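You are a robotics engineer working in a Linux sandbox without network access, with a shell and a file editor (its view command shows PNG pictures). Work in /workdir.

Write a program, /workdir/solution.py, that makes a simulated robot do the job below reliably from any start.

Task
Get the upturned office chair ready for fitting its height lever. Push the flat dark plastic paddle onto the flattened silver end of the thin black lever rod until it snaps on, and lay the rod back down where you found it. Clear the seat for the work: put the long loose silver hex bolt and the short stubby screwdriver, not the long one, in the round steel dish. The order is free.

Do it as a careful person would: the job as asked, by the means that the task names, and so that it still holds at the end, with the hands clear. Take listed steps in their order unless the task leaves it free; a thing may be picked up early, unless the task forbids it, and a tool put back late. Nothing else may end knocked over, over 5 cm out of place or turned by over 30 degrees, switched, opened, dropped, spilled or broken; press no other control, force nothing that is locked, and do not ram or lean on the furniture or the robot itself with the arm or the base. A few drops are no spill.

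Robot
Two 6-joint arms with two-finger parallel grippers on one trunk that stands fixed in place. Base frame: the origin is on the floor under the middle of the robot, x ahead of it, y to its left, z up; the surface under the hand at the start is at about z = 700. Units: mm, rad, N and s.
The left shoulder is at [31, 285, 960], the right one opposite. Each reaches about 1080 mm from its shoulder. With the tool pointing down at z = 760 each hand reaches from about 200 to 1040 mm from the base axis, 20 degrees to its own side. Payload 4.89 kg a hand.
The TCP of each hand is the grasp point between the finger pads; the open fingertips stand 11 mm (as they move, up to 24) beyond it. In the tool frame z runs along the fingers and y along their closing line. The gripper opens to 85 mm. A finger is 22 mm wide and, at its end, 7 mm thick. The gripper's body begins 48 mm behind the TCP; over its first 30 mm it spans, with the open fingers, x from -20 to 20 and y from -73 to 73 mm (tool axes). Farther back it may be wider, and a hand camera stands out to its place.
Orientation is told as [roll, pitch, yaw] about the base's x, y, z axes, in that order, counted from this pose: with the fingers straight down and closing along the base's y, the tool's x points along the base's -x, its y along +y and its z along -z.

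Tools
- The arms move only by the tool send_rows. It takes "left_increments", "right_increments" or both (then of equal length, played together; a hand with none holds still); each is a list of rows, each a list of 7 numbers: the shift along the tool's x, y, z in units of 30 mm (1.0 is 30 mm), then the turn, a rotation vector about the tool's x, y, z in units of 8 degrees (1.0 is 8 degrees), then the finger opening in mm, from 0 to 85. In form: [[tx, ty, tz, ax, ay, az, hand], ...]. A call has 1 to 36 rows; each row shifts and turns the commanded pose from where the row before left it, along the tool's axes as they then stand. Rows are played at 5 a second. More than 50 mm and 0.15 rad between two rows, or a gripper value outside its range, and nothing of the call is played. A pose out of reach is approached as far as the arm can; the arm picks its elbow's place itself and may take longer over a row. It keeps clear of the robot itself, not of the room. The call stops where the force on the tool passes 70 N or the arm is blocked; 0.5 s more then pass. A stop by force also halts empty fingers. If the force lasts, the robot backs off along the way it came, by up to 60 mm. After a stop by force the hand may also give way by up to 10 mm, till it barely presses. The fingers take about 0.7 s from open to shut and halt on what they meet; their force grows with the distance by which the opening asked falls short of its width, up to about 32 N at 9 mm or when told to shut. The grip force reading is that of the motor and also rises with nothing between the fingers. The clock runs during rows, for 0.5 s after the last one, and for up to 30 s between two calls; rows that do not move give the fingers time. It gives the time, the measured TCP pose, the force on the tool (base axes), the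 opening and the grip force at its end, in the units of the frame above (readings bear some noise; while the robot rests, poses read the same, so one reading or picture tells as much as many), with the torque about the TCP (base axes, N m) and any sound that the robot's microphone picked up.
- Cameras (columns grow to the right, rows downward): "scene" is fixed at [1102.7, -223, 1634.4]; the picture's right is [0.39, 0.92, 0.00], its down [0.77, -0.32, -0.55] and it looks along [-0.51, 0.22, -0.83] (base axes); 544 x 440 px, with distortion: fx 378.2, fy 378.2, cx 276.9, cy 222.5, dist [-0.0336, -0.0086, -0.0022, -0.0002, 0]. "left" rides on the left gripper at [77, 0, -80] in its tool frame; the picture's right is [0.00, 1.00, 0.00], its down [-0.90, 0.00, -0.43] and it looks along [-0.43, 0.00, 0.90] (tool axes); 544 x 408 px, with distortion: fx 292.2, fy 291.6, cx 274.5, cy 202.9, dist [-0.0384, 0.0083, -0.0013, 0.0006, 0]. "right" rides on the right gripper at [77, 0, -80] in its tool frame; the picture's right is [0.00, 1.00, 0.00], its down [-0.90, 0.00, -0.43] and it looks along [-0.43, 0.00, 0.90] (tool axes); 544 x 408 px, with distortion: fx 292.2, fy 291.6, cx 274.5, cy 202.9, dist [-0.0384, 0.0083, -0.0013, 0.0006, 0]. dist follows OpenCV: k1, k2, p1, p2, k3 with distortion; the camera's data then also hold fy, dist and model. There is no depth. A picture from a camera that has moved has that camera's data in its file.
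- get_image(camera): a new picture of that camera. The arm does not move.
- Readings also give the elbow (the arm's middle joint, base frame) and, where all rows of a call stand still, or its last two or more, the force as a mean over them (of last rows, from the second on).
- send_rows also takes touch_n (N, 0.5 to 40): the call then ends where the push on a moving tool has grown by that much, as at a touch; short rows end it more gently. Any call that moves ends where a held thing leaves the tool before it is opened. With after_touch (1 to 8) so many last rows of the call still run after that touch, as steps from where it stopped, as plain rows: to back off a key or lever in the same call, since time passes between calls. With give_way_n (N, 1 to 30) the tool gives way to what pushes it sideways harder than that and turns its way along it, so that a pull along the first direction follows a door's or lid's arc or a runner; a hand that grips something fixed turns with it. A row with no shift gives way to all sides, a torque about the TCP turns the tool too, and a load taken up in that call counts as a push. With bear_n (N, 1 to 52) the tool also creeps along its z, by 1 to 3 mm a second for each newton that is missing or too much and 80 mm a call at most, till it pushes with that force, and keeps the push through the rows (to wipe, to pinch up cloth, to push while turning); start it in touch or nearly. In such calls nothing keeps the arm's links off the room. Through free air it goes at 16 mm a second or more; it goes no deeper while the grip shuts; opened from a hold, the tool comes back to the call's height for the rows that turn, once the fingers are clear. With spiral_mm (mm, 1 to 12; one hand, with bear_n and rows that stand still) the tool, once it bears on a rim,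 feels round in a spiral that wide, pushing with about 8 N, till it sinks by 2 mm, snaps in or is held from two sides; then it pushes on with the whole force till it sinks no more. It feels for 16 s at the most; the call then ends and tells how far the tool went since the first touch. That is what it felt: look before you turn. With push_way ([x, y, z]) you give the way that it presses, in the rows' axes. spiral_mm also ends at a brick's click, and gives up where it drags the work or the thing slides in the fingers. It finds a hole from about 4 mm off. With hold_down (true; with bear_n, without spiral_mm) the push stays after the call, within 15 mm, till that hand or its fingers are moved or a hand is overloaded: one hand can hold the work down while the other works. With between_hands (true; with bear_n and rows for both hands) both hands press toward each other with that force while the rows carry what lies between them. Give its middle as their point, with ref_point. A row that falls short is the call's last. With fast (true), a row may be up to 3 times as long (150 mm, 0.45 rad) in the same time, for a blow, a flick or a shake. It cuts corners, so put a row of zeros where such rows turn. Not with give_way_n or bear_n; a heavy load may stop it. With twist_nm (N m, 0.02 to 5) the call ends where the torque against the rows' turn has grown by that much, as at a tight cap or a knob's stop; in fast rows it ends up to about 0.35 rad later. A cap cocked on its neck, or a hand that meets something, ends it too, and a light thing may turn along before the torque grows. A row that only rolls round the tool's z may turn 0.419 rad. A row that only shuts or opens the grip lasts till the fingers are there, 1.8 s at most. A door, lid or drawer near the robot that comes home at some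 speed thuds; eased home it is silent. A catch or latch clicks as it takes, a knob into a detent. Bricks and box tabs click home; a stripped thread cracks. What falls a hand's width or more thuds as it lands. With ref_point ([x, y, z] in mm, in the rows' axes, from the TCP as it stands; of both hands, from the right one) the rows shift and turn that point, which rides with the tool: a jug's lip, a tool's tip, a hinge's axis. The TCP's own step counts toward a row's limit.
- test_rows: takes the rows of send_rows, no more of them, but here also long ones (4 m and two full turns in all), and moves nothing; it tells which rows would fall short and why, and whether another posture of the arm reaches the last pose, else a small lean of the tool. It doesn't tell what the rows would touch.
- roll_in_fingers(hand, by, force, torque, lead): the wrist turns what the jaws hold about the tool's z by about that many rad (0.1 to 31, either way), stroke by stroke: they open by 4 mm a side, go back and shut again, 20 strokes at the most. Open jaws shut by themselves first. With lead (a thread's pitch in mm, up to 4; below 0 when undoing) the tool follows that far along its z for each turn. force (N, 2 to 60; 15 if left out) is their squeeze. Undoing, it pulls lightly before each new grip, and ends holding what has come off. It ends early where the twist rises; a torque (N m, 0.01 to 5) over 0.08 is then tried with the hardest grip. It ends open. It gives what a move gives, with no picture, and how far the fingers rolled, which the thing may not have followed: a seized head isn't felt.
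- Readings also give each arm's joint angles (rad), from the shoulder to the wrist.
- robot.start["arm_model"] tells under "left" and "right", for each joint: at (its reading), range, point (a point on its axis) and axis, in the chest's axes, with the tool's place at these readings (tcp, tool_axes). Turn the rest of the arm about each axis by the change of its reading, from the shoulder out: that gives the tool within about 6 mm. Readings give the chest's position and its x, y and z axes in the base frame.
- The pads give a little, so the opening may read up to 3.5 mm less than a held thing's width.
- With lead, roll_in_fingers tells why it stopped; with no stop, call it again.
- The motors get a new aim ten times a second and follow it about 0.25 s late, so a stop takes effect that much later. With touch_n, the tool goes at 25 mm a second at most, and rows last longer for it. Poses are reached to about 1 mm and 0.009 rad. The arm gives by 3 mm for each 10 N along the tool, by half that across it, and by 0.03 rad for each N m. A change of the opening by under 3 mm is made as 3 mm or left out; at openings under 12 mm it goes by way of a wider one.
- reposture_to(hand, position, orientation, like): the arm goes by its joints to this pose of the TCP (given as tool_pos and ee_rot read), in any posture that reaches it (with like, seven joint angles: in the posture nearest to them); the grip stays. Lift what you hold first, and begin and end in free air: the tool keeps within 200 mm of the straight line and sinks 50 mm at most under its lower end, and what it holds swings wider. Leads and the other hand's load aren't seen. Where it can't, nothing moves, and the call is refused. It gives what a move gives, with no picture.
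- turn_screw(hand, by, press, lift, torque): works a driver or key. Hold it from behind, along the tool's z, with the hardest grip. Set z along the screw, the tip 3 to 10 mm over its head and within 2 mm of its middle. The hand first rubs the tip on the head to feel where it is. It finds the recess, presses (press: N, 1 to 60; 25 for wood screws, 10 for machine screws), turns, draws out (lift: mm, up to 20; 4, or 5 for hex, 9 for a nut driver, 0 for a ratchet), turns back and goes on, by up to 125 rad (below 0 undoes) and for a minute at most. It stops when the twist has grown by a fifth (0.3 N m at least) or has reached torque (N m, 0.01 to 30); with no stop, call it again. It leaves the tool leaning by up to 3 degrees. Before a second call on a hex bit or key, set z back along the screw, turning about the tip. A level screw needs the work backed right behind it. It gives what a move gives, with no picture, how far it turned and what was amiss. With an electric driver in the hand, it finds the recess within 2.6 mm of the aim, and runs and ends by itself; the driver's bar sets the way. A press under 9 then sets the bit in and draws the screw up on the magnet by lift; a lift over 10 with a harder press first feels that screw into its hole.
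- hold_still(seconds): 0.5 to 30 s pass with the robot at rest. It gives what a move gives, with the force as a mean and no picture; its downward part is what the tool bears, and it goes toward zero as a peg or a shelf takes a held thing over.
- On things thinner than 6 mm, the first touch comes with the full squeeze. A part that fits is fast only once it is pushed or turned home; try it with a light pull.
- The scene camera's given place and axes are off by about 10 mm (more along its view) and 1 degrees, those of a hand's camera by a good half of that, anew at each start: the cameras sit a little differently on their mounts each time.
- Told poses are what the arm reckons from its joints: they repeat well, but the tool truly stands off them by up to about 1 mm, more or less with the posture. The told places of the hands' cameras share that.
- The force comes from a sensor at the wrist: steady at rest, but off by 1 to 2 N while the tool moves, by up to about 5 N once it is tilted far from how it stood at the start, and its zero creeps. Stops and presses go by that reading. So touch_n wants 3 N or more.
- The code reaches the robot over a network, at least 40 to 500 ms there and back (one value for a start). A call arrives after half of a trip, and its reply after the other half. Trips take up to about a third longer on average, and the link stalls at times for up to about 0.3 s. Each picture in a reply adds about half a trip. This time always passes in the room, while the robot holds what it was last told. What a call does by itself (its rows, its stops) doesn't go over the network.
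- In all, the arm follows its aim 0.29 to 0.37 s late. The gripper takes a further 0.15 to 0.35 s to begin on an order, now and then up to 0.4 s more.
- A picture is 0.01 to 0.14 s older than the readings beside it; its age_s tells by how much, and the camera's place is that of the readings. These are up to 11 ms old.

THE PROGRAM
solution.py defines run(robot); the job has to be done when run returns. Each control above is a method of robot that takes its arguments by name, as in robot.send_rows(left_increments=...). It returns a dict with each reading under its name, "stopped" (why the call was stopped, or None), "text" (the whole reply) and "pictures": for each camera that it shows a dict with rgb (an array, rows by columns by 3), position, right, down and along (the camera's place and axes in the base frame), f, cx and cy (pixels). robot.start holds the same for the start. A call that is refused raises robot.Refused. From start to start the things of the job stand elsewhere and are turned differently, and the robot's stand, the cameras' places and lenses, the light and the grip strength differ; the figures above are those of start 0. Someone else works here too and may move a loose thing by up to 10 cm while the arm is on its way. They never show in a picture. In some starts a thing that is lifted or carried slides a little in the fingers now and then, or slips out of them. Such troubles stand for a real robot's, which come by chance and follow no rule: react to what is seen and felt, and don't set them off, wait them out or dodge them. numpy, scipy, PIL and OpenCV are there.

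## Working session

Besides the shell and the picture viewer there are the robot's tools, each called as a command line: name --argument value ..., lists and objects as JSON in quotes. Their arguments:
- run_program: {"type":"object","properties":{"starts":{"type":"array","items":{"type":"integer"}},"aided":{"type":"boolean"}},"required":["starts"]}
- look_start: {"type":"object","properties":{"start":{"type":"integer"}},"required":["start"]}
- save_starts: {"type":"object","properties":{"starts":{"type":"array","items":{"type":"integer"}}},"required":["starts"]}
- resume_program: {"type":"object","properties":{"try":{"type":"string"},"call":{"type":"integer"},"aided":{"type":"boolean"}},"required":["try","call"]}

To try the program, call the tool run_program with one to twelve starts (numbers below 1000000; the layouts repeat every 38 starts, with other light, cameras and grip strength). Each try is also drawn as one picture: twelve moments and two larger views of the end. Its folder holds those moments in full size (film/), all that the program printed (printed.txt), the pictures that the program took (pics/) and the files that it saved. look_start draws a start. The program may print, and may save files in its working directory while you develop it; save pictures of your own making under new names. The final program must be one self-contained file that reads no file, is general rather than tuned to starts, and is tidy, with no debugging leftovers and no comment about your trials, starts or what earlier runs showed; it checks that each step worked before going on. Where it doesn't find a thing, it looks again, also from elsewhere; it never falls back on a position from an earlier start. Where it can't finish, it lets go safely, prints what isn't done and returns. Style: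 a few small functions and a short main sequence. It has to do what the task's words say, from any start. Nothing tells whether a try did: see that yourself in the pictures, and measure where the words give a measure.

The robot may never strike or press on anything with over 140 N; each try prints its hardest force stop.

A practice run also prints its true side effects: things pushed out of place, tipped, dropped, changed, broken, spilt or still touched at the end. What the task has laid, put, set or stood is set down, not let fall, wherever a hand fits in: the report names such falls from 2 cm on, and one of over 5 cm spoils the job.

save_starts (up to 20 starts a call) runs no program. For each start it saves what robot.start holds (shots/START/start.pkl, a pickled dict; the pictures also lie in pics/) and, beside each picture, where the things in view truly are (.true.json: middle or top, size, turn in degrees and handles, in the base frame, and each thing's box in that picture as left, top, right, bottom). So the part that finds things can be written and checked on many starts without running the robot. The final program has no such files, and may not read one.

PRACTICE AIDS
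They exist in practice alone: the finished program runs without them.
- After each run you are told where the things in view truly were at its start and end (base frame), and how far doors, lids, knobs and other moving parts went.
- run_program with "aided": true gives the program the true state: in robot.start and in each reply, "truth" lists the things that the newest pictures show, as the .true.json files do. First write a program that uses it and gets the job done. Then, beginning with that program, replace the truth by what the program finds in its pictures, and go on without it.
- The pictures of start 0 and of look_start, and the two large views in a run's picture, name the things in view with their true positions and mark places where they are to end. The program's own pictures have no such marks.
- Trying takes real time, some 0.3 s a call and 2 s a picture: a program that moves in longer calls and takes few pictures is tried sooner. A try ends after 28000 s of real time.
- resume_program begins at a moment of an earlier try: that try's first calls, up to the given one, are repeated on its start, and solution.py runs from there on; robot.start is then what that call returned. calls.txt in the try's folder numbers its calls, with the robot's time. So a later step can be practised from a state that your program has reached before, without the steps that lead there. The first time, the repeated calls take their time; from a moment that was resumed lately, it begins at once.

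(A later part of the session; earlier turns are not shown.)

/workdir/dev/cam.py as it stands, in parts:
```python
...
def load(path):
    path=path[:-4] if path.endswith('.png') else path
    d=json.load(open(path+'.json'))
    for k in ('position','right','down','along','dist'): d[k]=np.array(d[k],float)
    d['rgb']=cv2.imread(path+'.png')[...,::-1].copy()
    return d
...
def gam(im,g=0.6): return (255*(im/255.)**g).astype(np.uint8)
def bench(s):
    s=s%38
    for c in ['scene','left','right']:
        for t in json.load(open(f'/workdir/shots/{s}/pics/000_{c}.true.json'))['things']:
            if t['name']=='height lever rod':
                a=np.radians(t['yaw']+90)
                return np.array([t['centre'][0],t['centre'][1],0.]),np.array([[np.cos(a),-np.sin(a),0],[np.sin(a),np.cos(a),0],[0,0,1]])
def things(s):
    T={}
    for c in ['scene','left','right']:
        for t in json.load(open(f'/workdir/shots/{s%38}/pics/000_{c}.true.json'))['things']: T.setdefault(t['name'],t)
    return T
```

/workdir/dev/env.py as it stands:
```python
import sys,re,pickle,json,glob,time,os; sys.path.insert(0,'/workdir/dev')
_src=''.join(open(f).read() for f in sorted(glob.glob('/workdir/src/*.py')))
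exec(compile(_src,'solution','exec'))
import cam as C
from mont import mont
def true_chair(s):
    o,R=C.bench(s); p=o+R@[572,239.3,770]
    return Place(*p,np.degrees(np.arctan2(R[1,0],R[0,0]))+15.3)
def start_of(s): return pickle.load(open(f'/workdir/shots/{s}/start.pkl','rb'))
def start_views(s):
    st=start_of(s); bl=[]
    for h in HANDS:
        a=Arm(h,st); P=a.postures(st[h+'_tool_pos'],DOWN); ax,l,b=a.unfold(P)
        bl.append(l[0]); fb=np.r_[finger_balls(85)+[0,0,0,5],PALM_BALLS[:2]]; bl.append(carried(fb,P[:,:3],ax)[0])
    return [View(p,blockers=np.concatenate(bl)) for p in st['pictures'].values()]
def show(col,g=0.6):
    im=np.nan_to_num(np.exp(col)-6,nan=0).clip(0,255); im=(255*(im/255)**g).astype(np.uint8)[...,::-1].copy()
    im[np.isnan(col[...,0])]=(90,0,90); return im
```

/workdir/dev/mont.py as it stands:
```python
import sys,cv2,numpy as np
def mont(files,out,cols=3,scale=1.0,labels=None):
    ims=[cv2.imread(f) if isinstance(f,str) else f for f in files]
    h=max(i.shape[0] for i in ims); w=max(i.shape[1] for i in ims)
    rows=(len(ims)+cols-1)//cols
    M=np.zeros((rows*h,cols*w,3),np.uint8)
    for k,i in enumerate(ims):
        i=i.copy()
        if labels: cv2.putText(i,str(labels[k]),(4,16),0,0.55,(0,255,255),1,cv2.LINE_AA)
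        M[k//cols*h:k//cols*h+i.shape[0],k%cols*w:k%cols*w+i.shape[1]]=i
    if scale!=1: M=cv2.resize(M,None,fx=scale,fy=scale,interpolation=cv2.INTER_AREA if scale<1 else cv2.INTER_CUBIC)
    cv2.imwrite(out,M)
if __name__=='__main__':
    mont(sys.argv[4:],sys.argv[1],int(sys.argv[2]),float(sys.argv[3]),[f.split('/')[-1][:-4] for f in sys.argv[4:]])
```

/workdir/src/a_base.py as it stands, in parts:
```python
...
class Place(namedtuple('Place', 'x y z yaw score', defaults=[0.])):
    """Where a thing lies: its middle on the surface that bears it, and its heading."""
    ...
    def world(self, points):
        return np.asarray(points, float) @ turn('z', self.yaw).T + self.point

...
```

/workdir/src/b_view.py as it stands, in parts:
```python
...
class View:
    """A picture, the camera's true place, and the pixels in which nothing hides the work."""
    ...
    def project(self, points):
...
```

View /workdir/v/m.png

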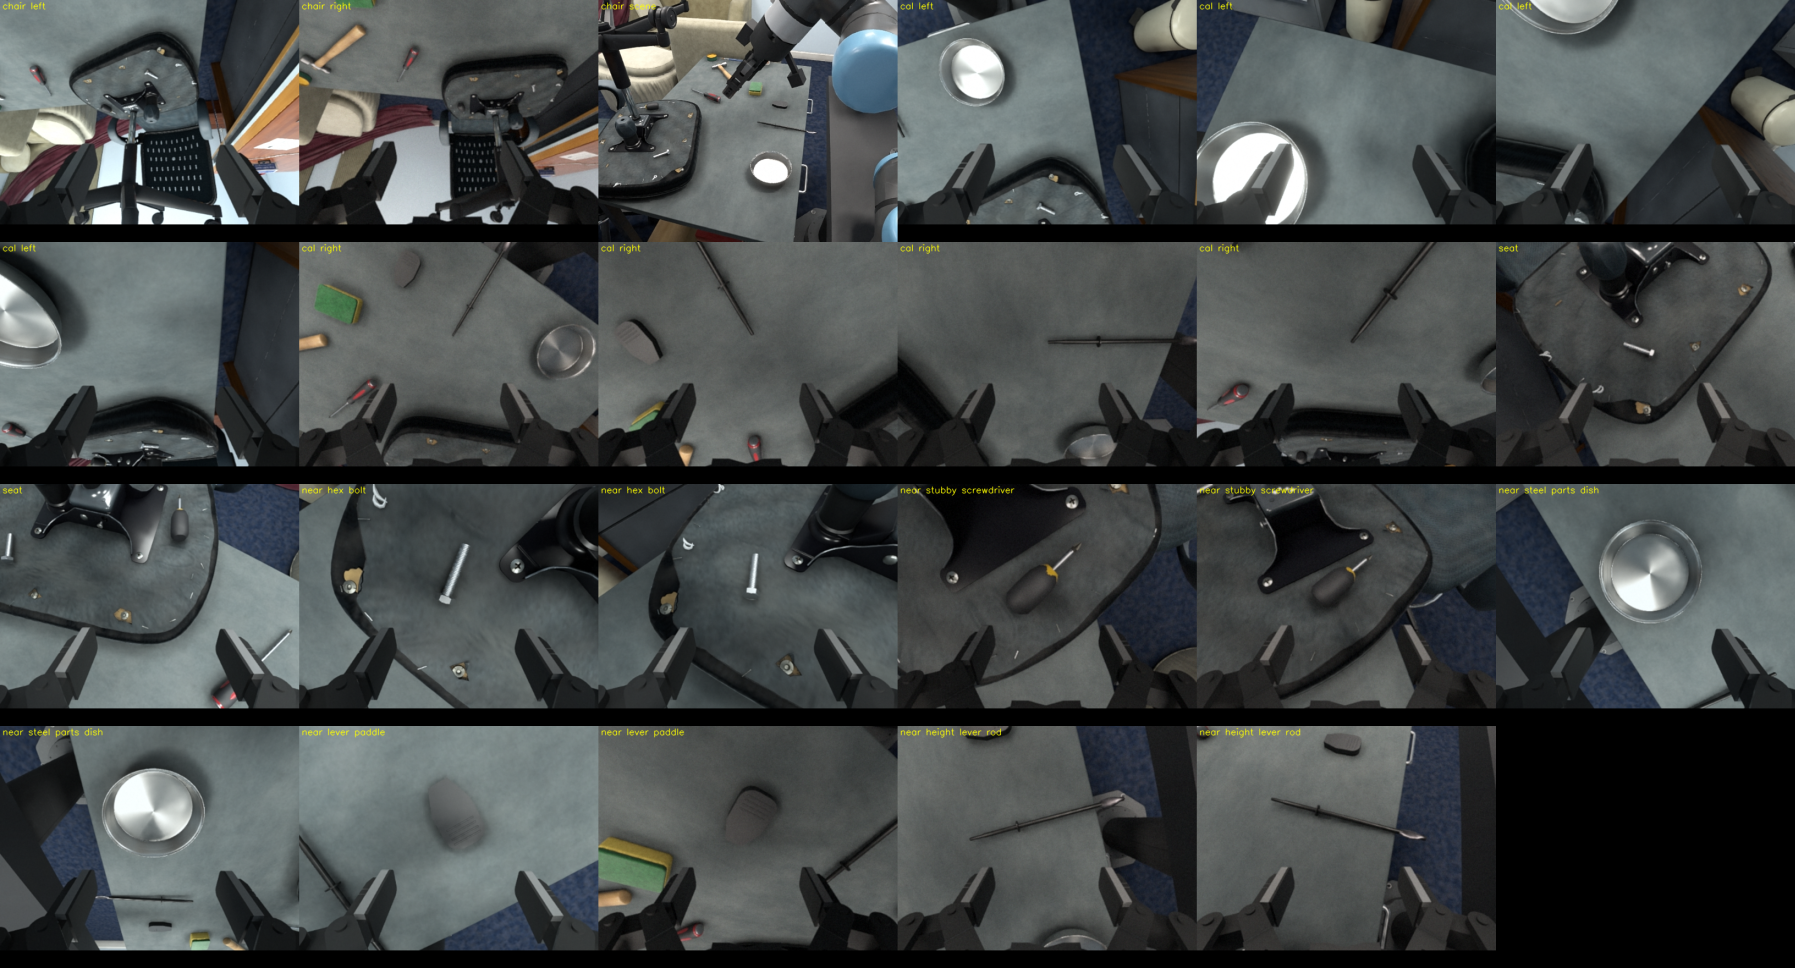

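run_program --starts '[0,26,32,22,17,30,35,4]' --aided true

```text
start 0: the program ran to its end; ended at 94 s after 49 calls; force stops 0; side effects: none; picture: runs/012_start0/film.png
truly, at the start (base frame, mm): height lever rod middle [386.0, -124.0, 708.0], turned -90.0 degrees; hex bolt middle [845.0, 163.0, 779.0], turned 5.0 degrees; steel parts dish middle [470.0, 249.0, 721.0], turned 42.0 degrees; stubby screwdriver middle [976.0, -78.0, 786.0], turned -105.0 degrees; castor middle [693.0, 190.0, 1229.0], turned -90.0 degrees; third castor wheel middle [693.0, 187.0, 1245.0], turned to -0.0 degrees (shut 0.0, open 360.0); worn castor middle [791.0, -124.0, 1229.0], turned -90.0 degrees; worn castor wheel middle [791.0, -127.0, 1245.0], turned to -0.0 degrees (shut 0.0, open 360.0); sponge middle [595.0, -410.0, 716.0]; cross-head screwdriver middle [853.0, -294.0, 711.0], turned -22.0 degrees; lever paddle middle [441.0, -300.0, 707.0], turned -90.0 degrees; gas lift column middle [958.0, 115.0, 1090.0], slid to 69.2 (shut 0.0, open 100.0); near left plate screw middle [857.0, 196.0, 767.0], turned -75.0 degrees; five-star base middle [958.0, 115.0, 1168.0], turned to -0.0 degrees (shut 0.0, open 360.0)
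truly, at the end (base frame, mm): height lever rod middle [386.0, -124.0, 708.0], turned -90.0 degrees; hex bolt middle [845.0, 163.0, 779.0], turned 5.0 degrees; steel parts dish middle [470.0, 249.0, 721.0], turned 42.0 degrees; stubby screwdriver middle [976.0, -78.0, 786.0], turned -105.0 degrees; lever paddle middle [441.0, -300.0, 707.0], turned -90.0 degrees; sponge middle [595.0, -410.0, 716.0]; cross-head screwdriver middle [853.0, -294.0, 711.0], turned -22.0 degrees; castor middle [693.0, 190.0, 1229.0], turned -90.0 degrees; third castor wheel middle [693.0, 187.0, 1245.0], turned to -0.0 degrees (shut 0.0, open 360.0); near right plate screw middle [910.0, 3.0, 767.0], turned -75.0 degrees
truly, parts that move: third castor wheel turns from 0 (shut) to 360 (open) degrees: -0 at the start, -0 to -0 on the way, -0 at the end; worn castor wheel turns from 0 (shut) to 360 (open) degrees: -0 at the start, -0 to -0 on the way, -0 at the end; gas lift column slides from 0 (shut) to 100 (open) mm: 69.2 at the start, 69.2 to 69.2 on the way, 69.2 at the end; five-star base turns from 0 (shut) to 360 (open) degrees: -0 at the start, -0 to -0 on the way, -0 at the end; tool drawer slides from 0 (shut) to 330 (open) mm: 0 at the start, 0 to 0 on the way, 0 at the end; tilt tension knob turns from 0 (shut) to 2160 (open) degrees: 720 at the start, 720 to 720 on the way, 720 at the end; gas lift socket turns from 0 (shut) to 12 (open) degrees: -0 at the start, -0 to -0 on the way, -0 at the end; lever keeper screw turns from 0 (shut) to 1080 (open) degrees: 0 at the start, 0 to 0 on the way, 0 at the end
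left [-3.835  1.42  -0.565  0.002  0.001  0.013] 116
right [-6.154  2.127 -2.099  0.001  0.004  0.003] 665

start 26: the program ran to its end; ended at 99 s after 48 calls; force stops 0; side effects: none; picture: runs/012_start26/film.png
truly, at the start (base frame, mm): height lever rod middle [468.0, -7.0, 708.0], turned -135.0 degrees; hex bolt middle [1026.0, -40.0, 779.0], turned -102.0 degrees; steel parts dish middle [763.0, 322.0, 721.0], turned 42.0 degrees; stubby screwdriver middle [980.0, -403.0, 786.0], turned -33.0 degrees; cross-head screwdriver middle [679.0, -457.0, 711.0], turned -67.0 degrees; worn castor middle [755.0, -293.0, 1229.0], turned -135.0 degrees; worn castor wheel middle [753.0, -296.0, 1245.0], turned to -0.0 degrees (shut 0.0, open 360.0); sponge middle [414.0, -357.0, 716.0]; near right plate screw middle [929.0, -288.0, 767.0], turned -119.0 degrees; lever paddle middle [383.0, -171.0, 707.0], turned -135.0 degrees; lever keeper screw middle [991.0, -233.0, 792.0], turned to 0.0 degrees (shut 0.0, open 1080.0); keeper tab washer middle [996.0, -233.0, 789.0], turned to -0.0 degrees (shut 0.0, open 180.0); gas lift column middle [1042.0, -242.0, 1090.0], slid to 69.2 (shut 0.0, open 100.0); castor middle [907.0, -1.0, 1229.0], turned -135.0 degrees; third castor wheel middle [905.0, -4.0, 1245.0], turned to -0.0 degrees (shut 0.0, open 360.0)
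truly, at the end (base frame, mm): height lever rod middle [468.0, -7.0, 708.0], turned -135.0 degrees; hex bolt middle [1026.0, -40.0, 779.0], turned -102.0 degrees; steel parts dish middle [763.0, 322.0, 721.0], turned 42.0 degrees; stubby screwdriver middle [980.0, -403.0, 786.0], turned -33.0 degrees; lever paddle middle [383.0, -171.0, 707.0], turned -135.0 degrees; tool drawer middle [658.0, 69.0, 591.0], slid to 0.0 (shut 0.0, open 330.0); sponge middle [414.0, -357.0, 716.0]; parts drawer middle [281.0, -309.0, 591.0], slid to 0.0 (shut 0.0, open 330.0)
truly, parts that move: worn castor wheel turns from 0 (shut) to 360 (open) degrees: -0 at the start, -0 to -0 on the way, -0 at the end; lever keeper screw turns from 0 (shut) to 1080 (open) degrees: 0 at the start, 0 to 0 on the way, 0 at the end; keeper tab washer turns from 0 (shut) to 180 (open) degrees: -0 at the start, -0 to -0 on the way, -0 at the end; gas lift column slides from 0 (shut) to 100 (open) mm: 69.2 at the start, 69.2 to 69.2 on the way, 69.2 at the end; third castor wheel turns from 0 (shut) to 360 (open) degrees: -0 at the start, -0 to -0 on the way, -0 at the end; spray bottle trigger turns from 0 (shut) to 20 (open) degrees: -0 at the start, -0 to -0 on the way, -0 at the end; spare castor wheel turns from 0 (shut) to 360 (open) degrees: -0 at the start, -0 to -0 on the way, -0 at the end; tool drawer slides from 0 (shut) to 330 (open) mm: 0 at the start, 0 to 0 on the way, 0 at the end
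left [-1.057 -1.216  3.65   0.002 -0.006 -0.001] 758
right [ 7.255 -2.592  1.864 -0.006  0.001 -0.014] 568

start 32: the program ran to its end; ended at 93 s after 49 calls; force stops 0; side effects: none; picture: runs/012_start32/film.png
truly, at the start (base frame, mm): height lever rod middle [586.0, -124.0, 708.0], turned -90.0 degrees; hex bolt middle [1054.0, -107.0, 779.0], turned -155.0 degrees; steel parts dish middle [747.0, 58.0, 721.0], turned -92.0 degrees; stubby screwdriver middle [975.0, 153.0, 786.0], turned -160.0 degrees; sponge middle [795.0, -410.0, 716.0]; lever paddle middle [641.0, -300.0, 707.0], turned -90.0 degrees; castor middle [893.0, 190.0, 1229.0], turned -90.0 degrees; third castor wheel middle [893.0, 187.0, 1245.0], turned to -0.0 degrees (shut 0.0, open 360.0)
truly, at the end (base frame, mm): height lever rod middle [586.0, -124.0, 708.0], turned -90.0 degrees; hex bolt middle [1054.0, -107.0, 779.0], turned -155.0 degrees; steel parts dish middle [747.0, 58.0, 721.0], turned -92.0 degrees; stubby screwdriver middle [975.0, 153.0, 786.0], turned -160.0 degrees; lever paddle middle [641.0, -300.0, 707.0], turned -90.0 degrees; sponge middle [795.0, -410.0, 716.0]
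truly, parts that move: third castor wheel turns from 0 (shut) to 360 (open) degrees: -0 at the start, -0 to -0 on the way, -0 at the end; tool drawer slides from 0 (shut) to 330 (open) mm: 0 at the start, 0 to 0 on the way, 0 at the end; worn castor wheel turns from 0 (shut) to 360 (open) degrees: -0 at the start, -0 to -0 on the way, -0 at the end; tilt tension knob turns from 0 (shut) to 2160 (open) degrees: 720 at the start, 720 to 720 on the way, 720 at the end; gas lift socket turns from 0 (shut) to 12 (open) degrees: -0 at the start, -0 to -0 on the way, -0 at the end; lever keeper screw turns from 0 (shut) to 1080 (open) degrees: 0 at the start, 0 to 0 on the way, 0 at the end; keeper tab washer turns from 0 (shut) to 180 (open) degrees: -0 at the start, -0 to -0 on the way, -0 at the end; gas lift column slides from 0 (shut) to 100 (open) mm: 69.2 at the start, 69.2 to 69.2 on the way, 69.2 at the end
left [-1.607  6.76   0.589  0.008 -0.     0.003] 525
right [ 3.209  3.848 -3.287 -0.005  0.    -0.013] 449

start 22: the program ran to its end; ended at 92 s after 48 calls; force stops 0; side effects: none; picture: runs/012_start22/film.png
truly, at the start (base frame, mm): height lever rod middle [536.0, -124.0, 708.0], turned -90.0 degrees; hex bolt middle [1002.0, -103.0, 779.0], turned -35.0 degrees; steel parts dish middle [658.0, 17.0, 721.0], turned -44.0 degrees; stubby screwdriver middle [970.0, 15.0, 786.0], turned -40.0 degrees; castor middle [843.0, 190.0, 1229.0], turned -90.0 degrees; third castor wheel middle [843.0, 187.0, 1245.0], turned to -0.0 degrees (shut 0.0, open 360.0); lever paddle middle [591.0, -300.0, 707.0], turned -90.0 degrees; tool drawer middle [617.0, 64.0, 591.0], slid to 0.0 (shut 0.0, open 330.0)
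truly, at the end (base frame, mm): height lever rod middle [536.0, -124.0, 708.0], turned -90.0 degrees; hex bolt middle [1002.0, -103.0, 779.0], turned -35.0 degrees; steel parts dish middle [658.0, 17.0, 721.0], turned -44.0 degrees; stubby screwdriver middle [970.0, 15.0, 786.0], turned -40.0 degrees; tilt tension knob middle [1085.0, 197.0, 864.0], turned to 720.0 degrees (shut 0.0, open 2160.0); near left plate screw middle [1007.0, 196.0, 767.0], turned -75.0 degrees; gas lift socket middle [1100.0, 143.0, 849.0], turned to -0.0 degrees (shut 0.0, open 12.0); lever paddle middle [591.0, -300.0, 707.0], turned -90.0 degrees; far left plate screw middle [1153.0, 236.0, 767.0], turned -75.0 degrees; tilt mechanism middle [1107.0, 120.0, 793.0], turned -75.0 degrees; lever keeper screw middle [1066.0, 86.0, 792.0], turned to 0.0 degrees (shut 0.0, open 1080.0); keeper tab washer middle [1069.0, 89.0, 789.0], turned to -0.0 degrees (shut 0.0, open 180.0); upturned chair seat middle [1071.0, 129.0, 735.0], turned -75.0 degrees; gas lift column middle [1108.0, 115.0, 1090.0], slid to 69.2 (shut 0.0, open 100.0); castor middle [843.0, 190.0, 1229.0], turned -90.0 degrees; five-star base middle [1108.0, 115.0, 1168.0], turned to -0.0 degrees (shut 0.0, open 360.0)
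truly, parts that move: third castor wheel turns from 0 (shut) to 360 (open) degrees: -0 at the start, -0 to -0 on the way, -0 at the end; tool drawer slides from 0 (shut) to 330 (open) mm: 0 at the start, 0 to 0 on the way, 0 at the end; worn castor wheel turns from 0 (shut) to 360 (open) degrees: -0 at the start, -0 to -0 on the way, -0 at the end; tilt tension knob turns from 0 (shut) to 2160 (open) degrees: 720 at the start, 720 to 720 on the way, 720 at the end; gas lift socket turns from 0 (shut) to 12 (open) degrees: -0 at the start, -0 to -0 on the way, -0 at the end; lever keeper screw turns from 0 (shut) to 1080 (open) degrees: 0 at the start, 0 to 0 on the way, 0 at the end; keeper tab washer turns from 0 (shut) to 180 (open) degrees: -0 at the start, -0 to -0 on the way, -0 at the end; gas lift column slides from 0 (shut) to 100 (open) mm: 69.2 at the start, 69.2 to 69.2 on the way, 69.2 at the end
left [-0.415 -0.171  2.402 -0.017 -0.012 -0.004] 607
right [-6.775 -0.509 -1.157 -0.002  0.004  0.005] 395

start 17: the program ran to its end; ended at 92 s after 48 calls; force stops 0; side effects: none; picture: runs/012_start17/film.png
truly, at the start (base frame, mm): height lever rod middle [586.0, -24.0, 708.0], turned -90.0 degrees; hex bolt middle [997.0, 198.0, 779.0], turned 10.0 degrees; steel parts dish middle [600.0, 89.0, 721.0], turned 5.0 degrees; stubby screwdriver middle [995.0, 290.0, 786.0], turned -179.0 degrees; castor middle [893.0, 290.0, 1229.0], turned -90.0 degrees; third castor wheel middle [893.0, 287.0, 1245.0], turned to -0.0 degrees (shut 0.0, open 360.0); lever paddle middle [641.0, -200.0, 707.0], turned -90.0 degrees; sponge middle [795.0, -310.0, 716.0]
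truly, at the end (base frame, mm): height lever rod middle [586.0, -24.0, 708.0], turned -90.0 degrees; hex bolt middle [997.0, 198.0, 779.0], turned 10.0 degrees; steel parts dish middle [600.0, 89.0, 721.0], turned 5.0 degrees; stubby screwdriver middle [995.0, 290.0, 786.0], turned -179.0 degrees; near left plate screw middle [1057.0, 296.0, 767.0], turned -75.0 degrees; tilt tension knob middle [1135.0, 297.0, 864.0], turned to 720.0 degrees (shut 0.0, open 2160.0); lever paddle middle [641.0, -200.0, 707.0], turned -90.0 degrees; gas lift socket middle [1150.0, 243.0, 849.0], turned to -0.0 degrees (shut 0.0, open 12.0); upturned chair seat middle [1121.0, 229.0, 735.0], turned -75.0 degrees; lever keeper screw middle [1116.0, 186.0, 792.0], turned to 0.0 degrees (shut 0.0, open 1080.0); tilt mechanism middle [1157.0, 220.0, 793.0], turned -75.0 degrees; keeper tab washer middle [1119.0, 189.0, 789.0], turned to -0.0 degrees (shut 0.0, open 180.0); far left plate screw middle [1203.0, 336.0, 767.0], turned -75.0 degrees; near right plate screw middle [1110.0, 103.0, 767.0], turned -75.0 degrees; gas lift column middle [1158.0, 215.0, 1090.0], slid to 69.2 (shut 0.0, open 100.0); sponge middle [795.0, -310.0, 716.0]
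truly, parts that move: third castor wheel turns from 0 (shut) to 360 (open) degrees: -0 at the start, -0 to -0 on the way, -0 at the end; tool drawer slides from 0 (shut) to 330 (open) mm: 0 at the start, 0 to 0 on the way, 0 at the end; worn castor wheel turns from 0 (shut) to 360 (open) degrees: -0 at the start, -0 to -0 on the way, -0 at the end; tilt tension knob turns from 0 (shut) to 2160 (open) degrees: 720 at the start, 720 to 720 on the way, 720 at the end; gas lift socket turns from 0 (shut) to 12 (open) degrees: -0 at the start, -0 to -0 on the way, -0 at the end; lever keeper screw turns from 0 (shut) to 1080 (open) degrees: 0 at the start, 0 to 0 on the way, 0 at the end; keeper tab washer turns from 0 (shut) to 180 (open) degrees: -0 at the start, -0 to -0 on the way, -0 at the end; gas lift column slides from 0 (shut) to 100 (open) mm: 69.2 at the start, 69.2 to 69.2 on the way, 69.2 at the end
left [ 1.346  3.751 -6.117  0.009 -0.007 -0.002] 648
right [ 0.616 -1.775  1.95  -0.004  0.004 -0.006] 628

start 30: the program ran to its end; ended at 84 s after 48 calls; force stops 0; side effects: none; picture: runs/012_start30/film.png
truly, at the start (base frame, mm): height lever rod middle [586.0, -24.0, 708.0], turned -90.0 degrees; hex bolt middle [1035.0, 25.0, 779.0], turned -104.0 degrees; steel parts dish middle [573.0, 263.0, 721.0], turned 149.0 degrees; stubby screwdriver middle [984.0, 352.0, 786.0], turned 77.0 degrees; lever paddle middle [641.0, -200.0, 707.0], turned -90.0 degrees; castor middle [893.0, 290.0, 1229.0], turned -90.0 degrees; third castor wheel middle [893.0, 287.0, 1245.0], turned to -0.0 degrees (shut 0.0, open 360.0)
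truly, at the end (base frame, mm): height lever rod middle [586.0, -24.0, 708.0], turned -90.0 degrees; hex bolt middle [1035.0, 25.0, 779.0], turned -104.0 degrees; steel parts dish middle [573.0, 263.0, 721.0], turned 149.0 degrees; stubby screwdriver middle [984.0, 352.0, 786.0], turned 77.0 degrees; lever paddle middle [641.0, -200.0, 707.0], turned -90.0 degrees; tool drawer middle [667.0, 164.0, 591.0], slid to 0.0 (shut 0.0, open 330.0); sponge middle [795.0, -310.0, 716.0]
truly, parts that move: third castor wheel turns from 0 (shut) to 360 (open) degrees: -0 at the start, -0 to -0 on the way, -0 at the end; tool drawer slides from 0 (shut) to 330 (open) mm: 0 at the start, 0 to 0 on the way, 0 at the end; worn castor wheel turns from 0 (shut) to 360 (open) degrees: -0 at the start, -0 to -0 on the way, -0 at the end; tilt tension knob turns from 0 (shut) to 2160 (open) degrees: 720 at the start, 720 to 720 on the way, 720 at the end; gas lift socket turns from 0 (shut) to 12 (open) degrees: -0 at the start, -0 to -0 on the way, -0 at the end; lever keeper screw turns from 0 (shut) to 1080 (open) degrees: 0 at the start, 0 to 0 on the way, 0 at the end; keeper tab washer turns from 0 (shut) to 180 (open) degrees: -0 at the start, -0 to -0 on the way, -0 at the end; gas lift column slides from 0 (shut) to 100 (open) mm: 69.2 at the start, 69.2 to 69.2 on the way, 69.2 at the end
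left [-0.827 -1.228 -0.861 -0.006 -0.002  0.002] 497
right [-1.969  4.176 -1.301 -0.002 -0.007  0.01 ] 653

start 35: the program ran to its end; ended at 75 s after 48 calls; force stops 0; side effects: none; picture: runs/012_start35/film.png
truly, at the start (base frame, mm): height lever rod middle [486.0, -74.0, 708.0], turned -90.0 degrees; hex bolt middle [952.0, 75.0, 779.0], turned -111.0 degrees; steel parts dish middle [490.0, 297.0, 721.0], turned -170.0 degrees; stubby screwdriver middle [929.0, -11.0, 786.0], turned -5.0 degrees; castor middle [793.0, 240.0, 1229.0], turned -90.0 degrees; third castor wheel middle [793.0, 237.0, 1245.0], turned to -0.0 degrees (shut 0.0, open 360.0); lever paddle middle [541.0, -250.0, 707.0], turned -90.0 degrees; worn castor middle [891.0, -74.0, 1229.0], turned -90.0 degrees; sponge middle [695.0, -360.0, 716.0]; near left plate screw middle [957.0, 246.0, 767.0], turned -75.0 degrees; gas lift column middle [1058.0, 165.0, 1090.0], slid to 69.2 (shut 0.0, open 100.0); worn castor wheel middle [891.0, -77.0, 1245.0], turned to -0.0 degrees (shut 0.0, open 360.0); five-star base middle [1058.0, 165.0, 1168.0], turned to -0.0 degrees (shut 0.0, open 360.0); tilt tension knob middle [1035.0, 247.0, 864.0], turned to 720.0 degrees (shut 0.0, open 2160.0)
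truly, at the end (base frame, mm): height lever rod middle [486.0, -74.0, 708.0], turned -90.0 degrees; hex bolt middle [952.0, 75.0, 779.0], turned -111.0 degrees; steel parts dish middle [490.0, 297.0, 721.0], turned -170.0 degrees; stubby screwdriver middle [929.0, -11.0, 786.0], turned -5.0 degrees; lever paddle middle [541.0, -250.0, 707.0], turned -90.0 degrees; sponge middle [695.0, -360.0, 716.0]; tool drawer middle [567.0, 114.0, 591.0], slid to 0.0 (shut 0.0, open 330.0); cross-head screwdriver middle [953.0, -244.0, 711.0], turned -22.0 degrees
truly, parts that move: third castor wheel turns from 0 (shut) to 360 (open) degrees: -0 at the start, -0 to -0 on the way, -0 at the end; gas lift column slides from 0 (shut) to 100 (open) mm: 69.2 at the start, 69.2 to 69.2 on the way, 69.2 at the end; worn castor wheel turns from 0 (shut) to 360 (open) degrees: -0 at the start, -0 to -0 on the way, -0 at the end; five-star base turns from 0 (shut) to 360 (open) degrees: -0 at the start, -0 to -0 on the way, -0 at the end; tilt tension knob turns from 0 (shut) to 2160 (open) degrees: 720 at the start, 720 to 720 on the way, 720 at the end; tool drawer slides from 0 (shut) to 330 (open) mm: 0 at the start, 0 to 0 on the way, 0 at the end; gas lift socket turns from 0 (shut) to 12 (open) degrees: -0 at the start, -0 to -0 on the way, -0 at the end; lever keeper screw turns from 0 (shut) to 1080 (open) degrees: 0 at the start, 0 to 0 on the way, 0 at the end
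left [ 5.468  5.688 -1.484 -0.002 -0.013  0.004] 370
right [-3.453  1.671  5.466  0.001 -0.001  0.002] 669

start 4: the program ran to its end; ended at 87 s after 49 calls; force stops 0; side effects: none; picture: runs/012_start4/film.png
truly, at the start (base frame, mm): height lever rod middle [536.0, -74.0, 708.0], turned -90.0 degrees; hex bolt middle [946.0, 194.0, 779.0], turned 105.0 degrees; steel parts dish middle [527.0, 179.0, 721.0], turned 2.0 degrees; stubby screwdriver middle [964.0, 61.0, 786.0], turned -165.0 degrees; sponge middle [745.0, -360.0, 716.0]; castor middle [843.0, 240.0, 1229.0], turned -90.0 degrees; third castor wheel middle [843.0, 237.0, 1245.0], turned to -0.0 degrees (shut 0.0, open 360.0); lever paddle middle [591.0, -250.0, 707.0], turned -90.0 degrees; near left plate screw middle [1007.0, 246.0, 767.0], turned -75.0 degrees; cross-head screwdriver middle [1003.0, -244.0, 711.0], turned -22.0 degrees; worn castor middle [941.0, -74.0, 1229.0], turned -90.0 degrees; worn castor wheel middle [941.0, -77.0, 1245.0], turned to -0.0 degrees (shut 0.0, open 360.0); tilt tension knob middle [1085.0, 247.0, 864.0], turned to 720.0 degrees (shut 0.0, open 2160.0); gas lift socket middle [1100.0, 193.0, 849.0], turned to -0.0 degrees (shut 0.0, open 12.0); lever keeper screw middle [1066.0, 136.0, 792.0], turned to 0.0 degrees (shut 0.0, open 1080.0); gas lift column middle [1108.0, 165.0, 1090.0], slid to 69.2 (shut 0.0, open 100.0)
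truly, at the end (base frame, mm): height lever rod middle [536.0, -74.0, 708.0], turned -90.0 degrees; hex bolt middle [946.0, 194.0, 779.0], turned 105.0 degrees; steel parts dish middle [527.0, 179.0, 721.0], turned 2.0 degrees; stubby screwdriver middle [964.0, 61.0, 786.0], turned -165.0 degrees; lever paddle middle [591.0, -250.0, 707.0], turned -90.0 degrees; tool drawer middle [617.0, 114.0, 591.0], slid to 0.0 (shut 0.0, open 330.0); sponge middle [745.0, -360.0, 716.0]; parts drawer middle [617.0, -420.0, 591.0], slid to 0.0 (shut 0.0, open 330.0)
truly, parts that move: third castor wheel turns from 0 (shut) to 360 (open) degrees: -0 at the start, -0 to -0 on the way, -0 at the end; worn castor wheel turns from 0 (shut) to 360 (open) degrees: -0 at the start, -0 to -0 on the way, -0 at the end; tilt tension knob turns from 0 (shut) to 2160 (open) degrees: 720 at the start, 720 to 720 on the way, 720 at the end; gas lift socket turns from 0 (shut) to 12 (open) degrees: -0 at the start, -0 to -0 on the way, -0 at the end; lever keeper screw turns from 0 (shut) to 1080 (open) degrees: 0 at the start, 0 to 0 on the way, 0 at the end; gas lift column slides from 0 (shut) to 100 (open) mm: 69.2 at the start, 69.2 to 69.2 on the way, 69.2 at the end; tool drawer slides from 0 (shut) to 330 (open) mm: 0 at the start, 0 to 0 on the way, 0 at the end; keeper tab washer turns from 0 (shut) to 180 (open) degrees: -0 at the start, -0 to -0 on the way, -0 at the end
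left [-1.055  5.08  -4.502  0.001 -0.001 -0.001] 468
right [-0.399 -4.916 14.909  0.003  0.003 -0.006] 704
```

```bash
cd /workdir && cat > dev/data.py <<'E'
exec(open('/workdir/dev/env.py').read())
np.set_printoptions(precision=2,suppress=True,linewidth=200)
RUNS=sorted(glob.glob('/workdir/runs/01[12]_start*'))
def load_run(d):
    log,mount=pickle.load(open(d+'/views.pkl','rb'))
    key=lambda p:(p['cx'],p['cy'],p['f'])
    who={key(log[0][1]):'left',key(log[1][1]):'right'}
    out=[]
    for tag,pic,bl in log:
        h=who.get(key(pic),'scene')
        v=View(pic,mount.get(h,np.zeros(6)),bl); v.tag=tag; v.hand=h; v.raw=View(pic,np.zeros(6),bl)
        out.append(v)
    return int(d.split('start')[-1]),out
NAMES={'bolt':'hex bolt','stubby':'stubby screwdriver','dish':'steel parts dish','rod':'height lever rod','paddle':'lever paddle'}
def true_place(s,n):
    o,R=C.bench(s); a=np.degrees(np.arctan2(R[1,0],R[0,0]))
    if n=='paddle': return Place(*(o+R@[55,-176,700]),a)
    if n=='rod': return Place(*(o+[0,0,700]),a)
    t=C.things(s)[NAMES[n]]
    return Place(*t['centre'][:2],700. if n=='dish' else 770.,t['yaw'])
def patch(v,pl,h,hu,hv,res):
    u,w=np.meshgrid(np.arange(-hu,hu,res),np.arange(-hv,hv,res))
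    m=v.project(pl.world(np.stack([u,w,0*u+h],-1))).astype(np.float32)
    return C.gam(cv2.remap(v.picture['rgb'],m,None,cv2.INTER_CUBIC),0.7)[...,::-1].copy()
E
python3 - <<'E'
exec(open('/workdir/dev/data.py').read())
ims=[]
for d in RUNS:
    s,V=load_run(d)
    print(s,[v.hand[0] for v in V], len(V))
    for n,h in (('bolt',8),('stubby',16)):
        pl=true_place(s,n)
        for v in V:
            if v.tag=='near '+NAMES[n]: ims.append(patch(v,pl,h,62,28,0.6))
        best=min((v for v in V if v.tag=='seat'),key=lambda v:np.linalg.norm(v.project(pl.point)-v.middle))
        ims.append(patch(best,pl,h,62,28,0.6))
mont(ims,'v/m.png',6)
E
```

```text
13 ['r', 'r', 's', 'r', 'r', 'r', 'r', 'r', 'r', 'r', 'r', 'r', 'r', 'r', 'r', 'r', 'r', 'r', 'r', 'r', 'r', 'r', 'r'] 23
29 ['r', 'r', 's', 'r', 'r', 'r', 'r', 'r', 'r', 'r', 'r', 'r', 'r', 'r', 'r', 'r', 'r', 'r', 'r', 'r', 'r', 'r', 'r'] 23
6 ['r', 'r', 's', 'r', 'r', 'r', 'r', 'r', 'r', 'r', 'r', 'r', 'r', 'r', 'r', 'r', 'r', 'r', 'r', 'r', 'r', 'r', 'r'] 23
9 ['r', 'r', 's', 'r', 'r', 'r', 'r', 'r', 'r', 'r', 'r', 'r', 'r', 'r', 'r', 'r', 'r', 'r', 'r', 'r', 'r'] 21
0 ['r', 'r', 's', 'r', 'r', 'r', 'r', 'r', 'r', 'r', 'r', 'r', 'r', 'r', 'r', 'r', 'r', 'r', 'r', 'r', 'r', 'r', 'r'] 23
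17 ['r', 'r', 's', 'r', 'r', 'r', 'r', 'r', 'r', 'r', 'r', 'r', 'r', 'r', 'r', 'r', 'r', 'r', 'r', 'r', 'r', 'r', 'r'] 23
22 ['r', 'r', 's', 'r', 'r', 'r', 'r', 'r', 'r', 'r', 'r', 'r', 'r', 'r', 'r', 'r', 'r', 'r', 'r', 'r', 'r', 'r', 'r'] 23
26 ['r', 'r', 's', 'r', 'r', 'r', 'r', 'r', 'r', 'r', 'r', 'r', 'r', 'r', 'r', 'r', 'r', 'r', 'r', 'r', 'r', 'r', 'r'] 23
30 ['r', 'r', 's', 'r', 'r', 'r', 'r', 'r', 'r', 'r', 'r', 'r', 'r', 'r', 'r', 'r', 'r', 'r', 'r', 'r', 'r', 'r', 'r'] 23
32 ['r', 'r', 's', 'r', 'r', 'r', 'r', 'r', 'r', 'r', 'r', 'r', 'r', 'r', 'r', 'r', 'r', 'r', 'r', 'r', 'r', 'r', 'r'] 23
35 ['r', 'r', 's', 'r', 'r', 'r', 'r', 'r', 'r', 'r', 'r', 'r', 'r', 'r', 'r', 'r', 'r', 'r', 'r', 'r', 'r', 'r', 'r'] 23
4 ['r', 'r', 's', 'r', 'r', 'r', 'r', 'r', 'r', 'r', 'r', 'r', 'r', 'r', 'r', 'r', 'r', 'r', 'r', 'r', 'r', 'r', 'r'] 23
```

View /workdir/v/m.png

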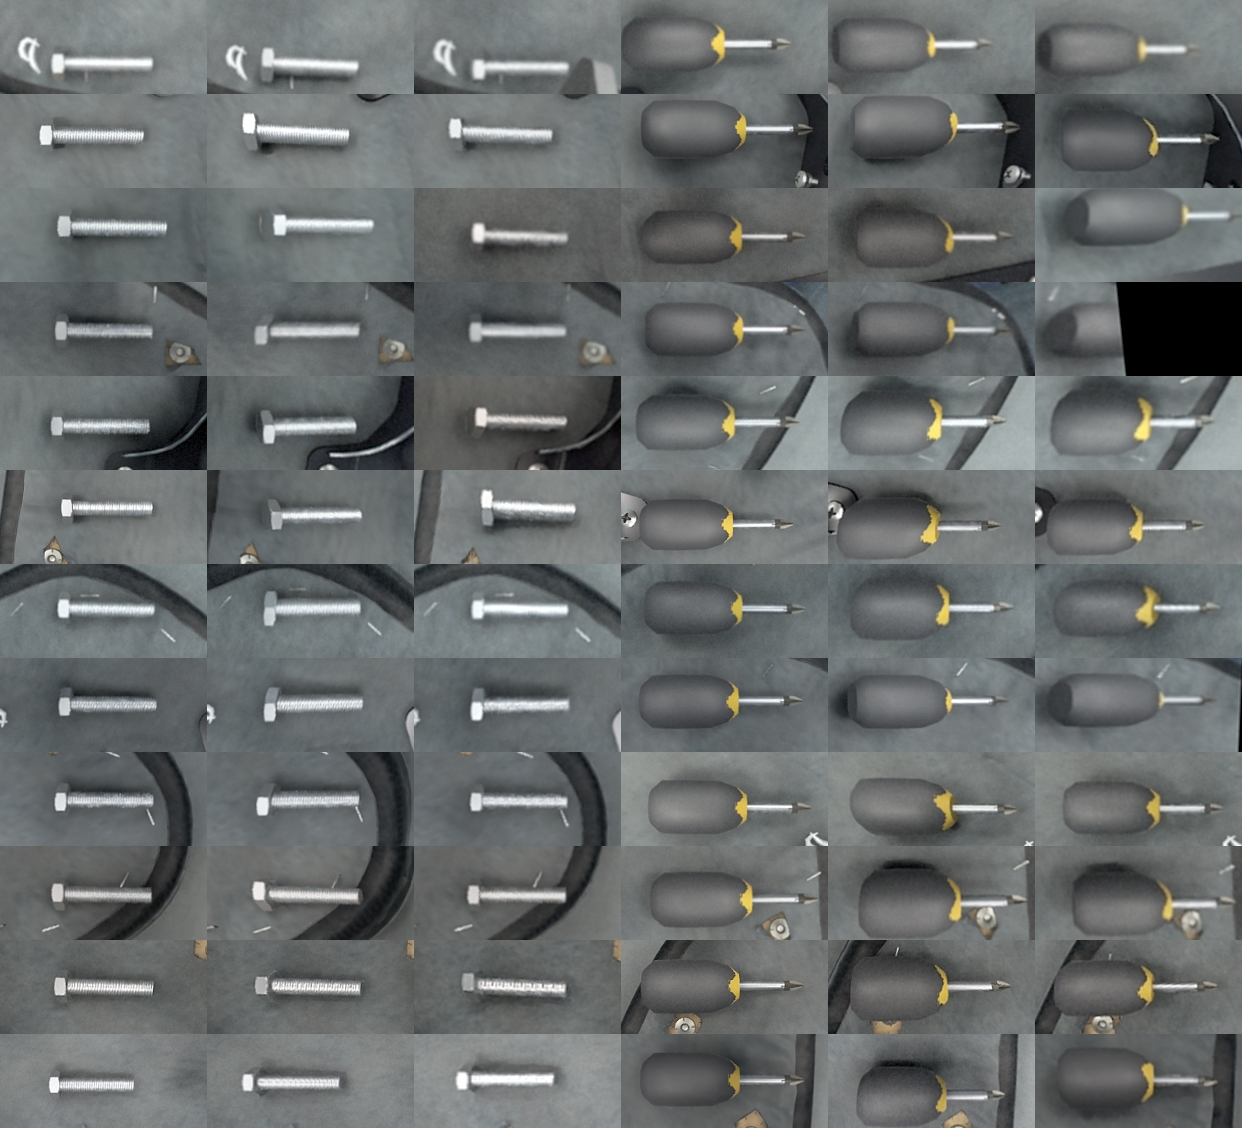

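```bash
cd /workdir && python3 - <<'E'
s=open('dev/data.py').read()
s=s.replace("""    key=lambda p:(p['cx'],p['cy'],p['f'])
    who={key(log[0][1]):'left',key(log[1][1]):'right'}
""","""    key=lambda p:tuple(np.round(np.array(p['position'],float),0))
    who={key(json.load(open(f))):f.split('_')[-1][:-5] for f in glob.glob(d+'/pics/*.json') if 'true' not in f}
""").replace("who.get(key(pic),'scene')","who[key(pic)]")
open('dev/data.py','w').write(s)
E
python3 - <<'E'
exec(open('/workdir/dev/data.py').read())
ims=[];i2=[];i3=[]
for d in RUNS:
    s,V=load_run(d)
    for v in V:
        if v.tag=='near '+NAMES['paddle']: ims.append(patch(v,true_place(s,'paddle'),12,62,40,0.6))
        if v.tag=='near '+NAMES['rod']: i2.append(patch(v,true_place(s,'rod'),6,155,20,0.5))
        if v.tag=='near '+NAMES['dish']: i3.append(patch(v,true_place(s,'dish'),41,100,100,1))
mont(ims,'v/a.png',6); mont(i2,'v/b.png',2); mont(i3,'v/c.png',6)
a,b,c=[cv2.imread(f'v/{k}.png') for k in 'abc']
w=1240
pad=lambda x:cv2.copyMakeBorder(x,0,0,0,max(0,w-x.shape[1]),0)[:,:w]
cv2.imwrite('v/m.png',np.vstack([pad(a),pad(b)]));
E
```

```text
(no output)
```

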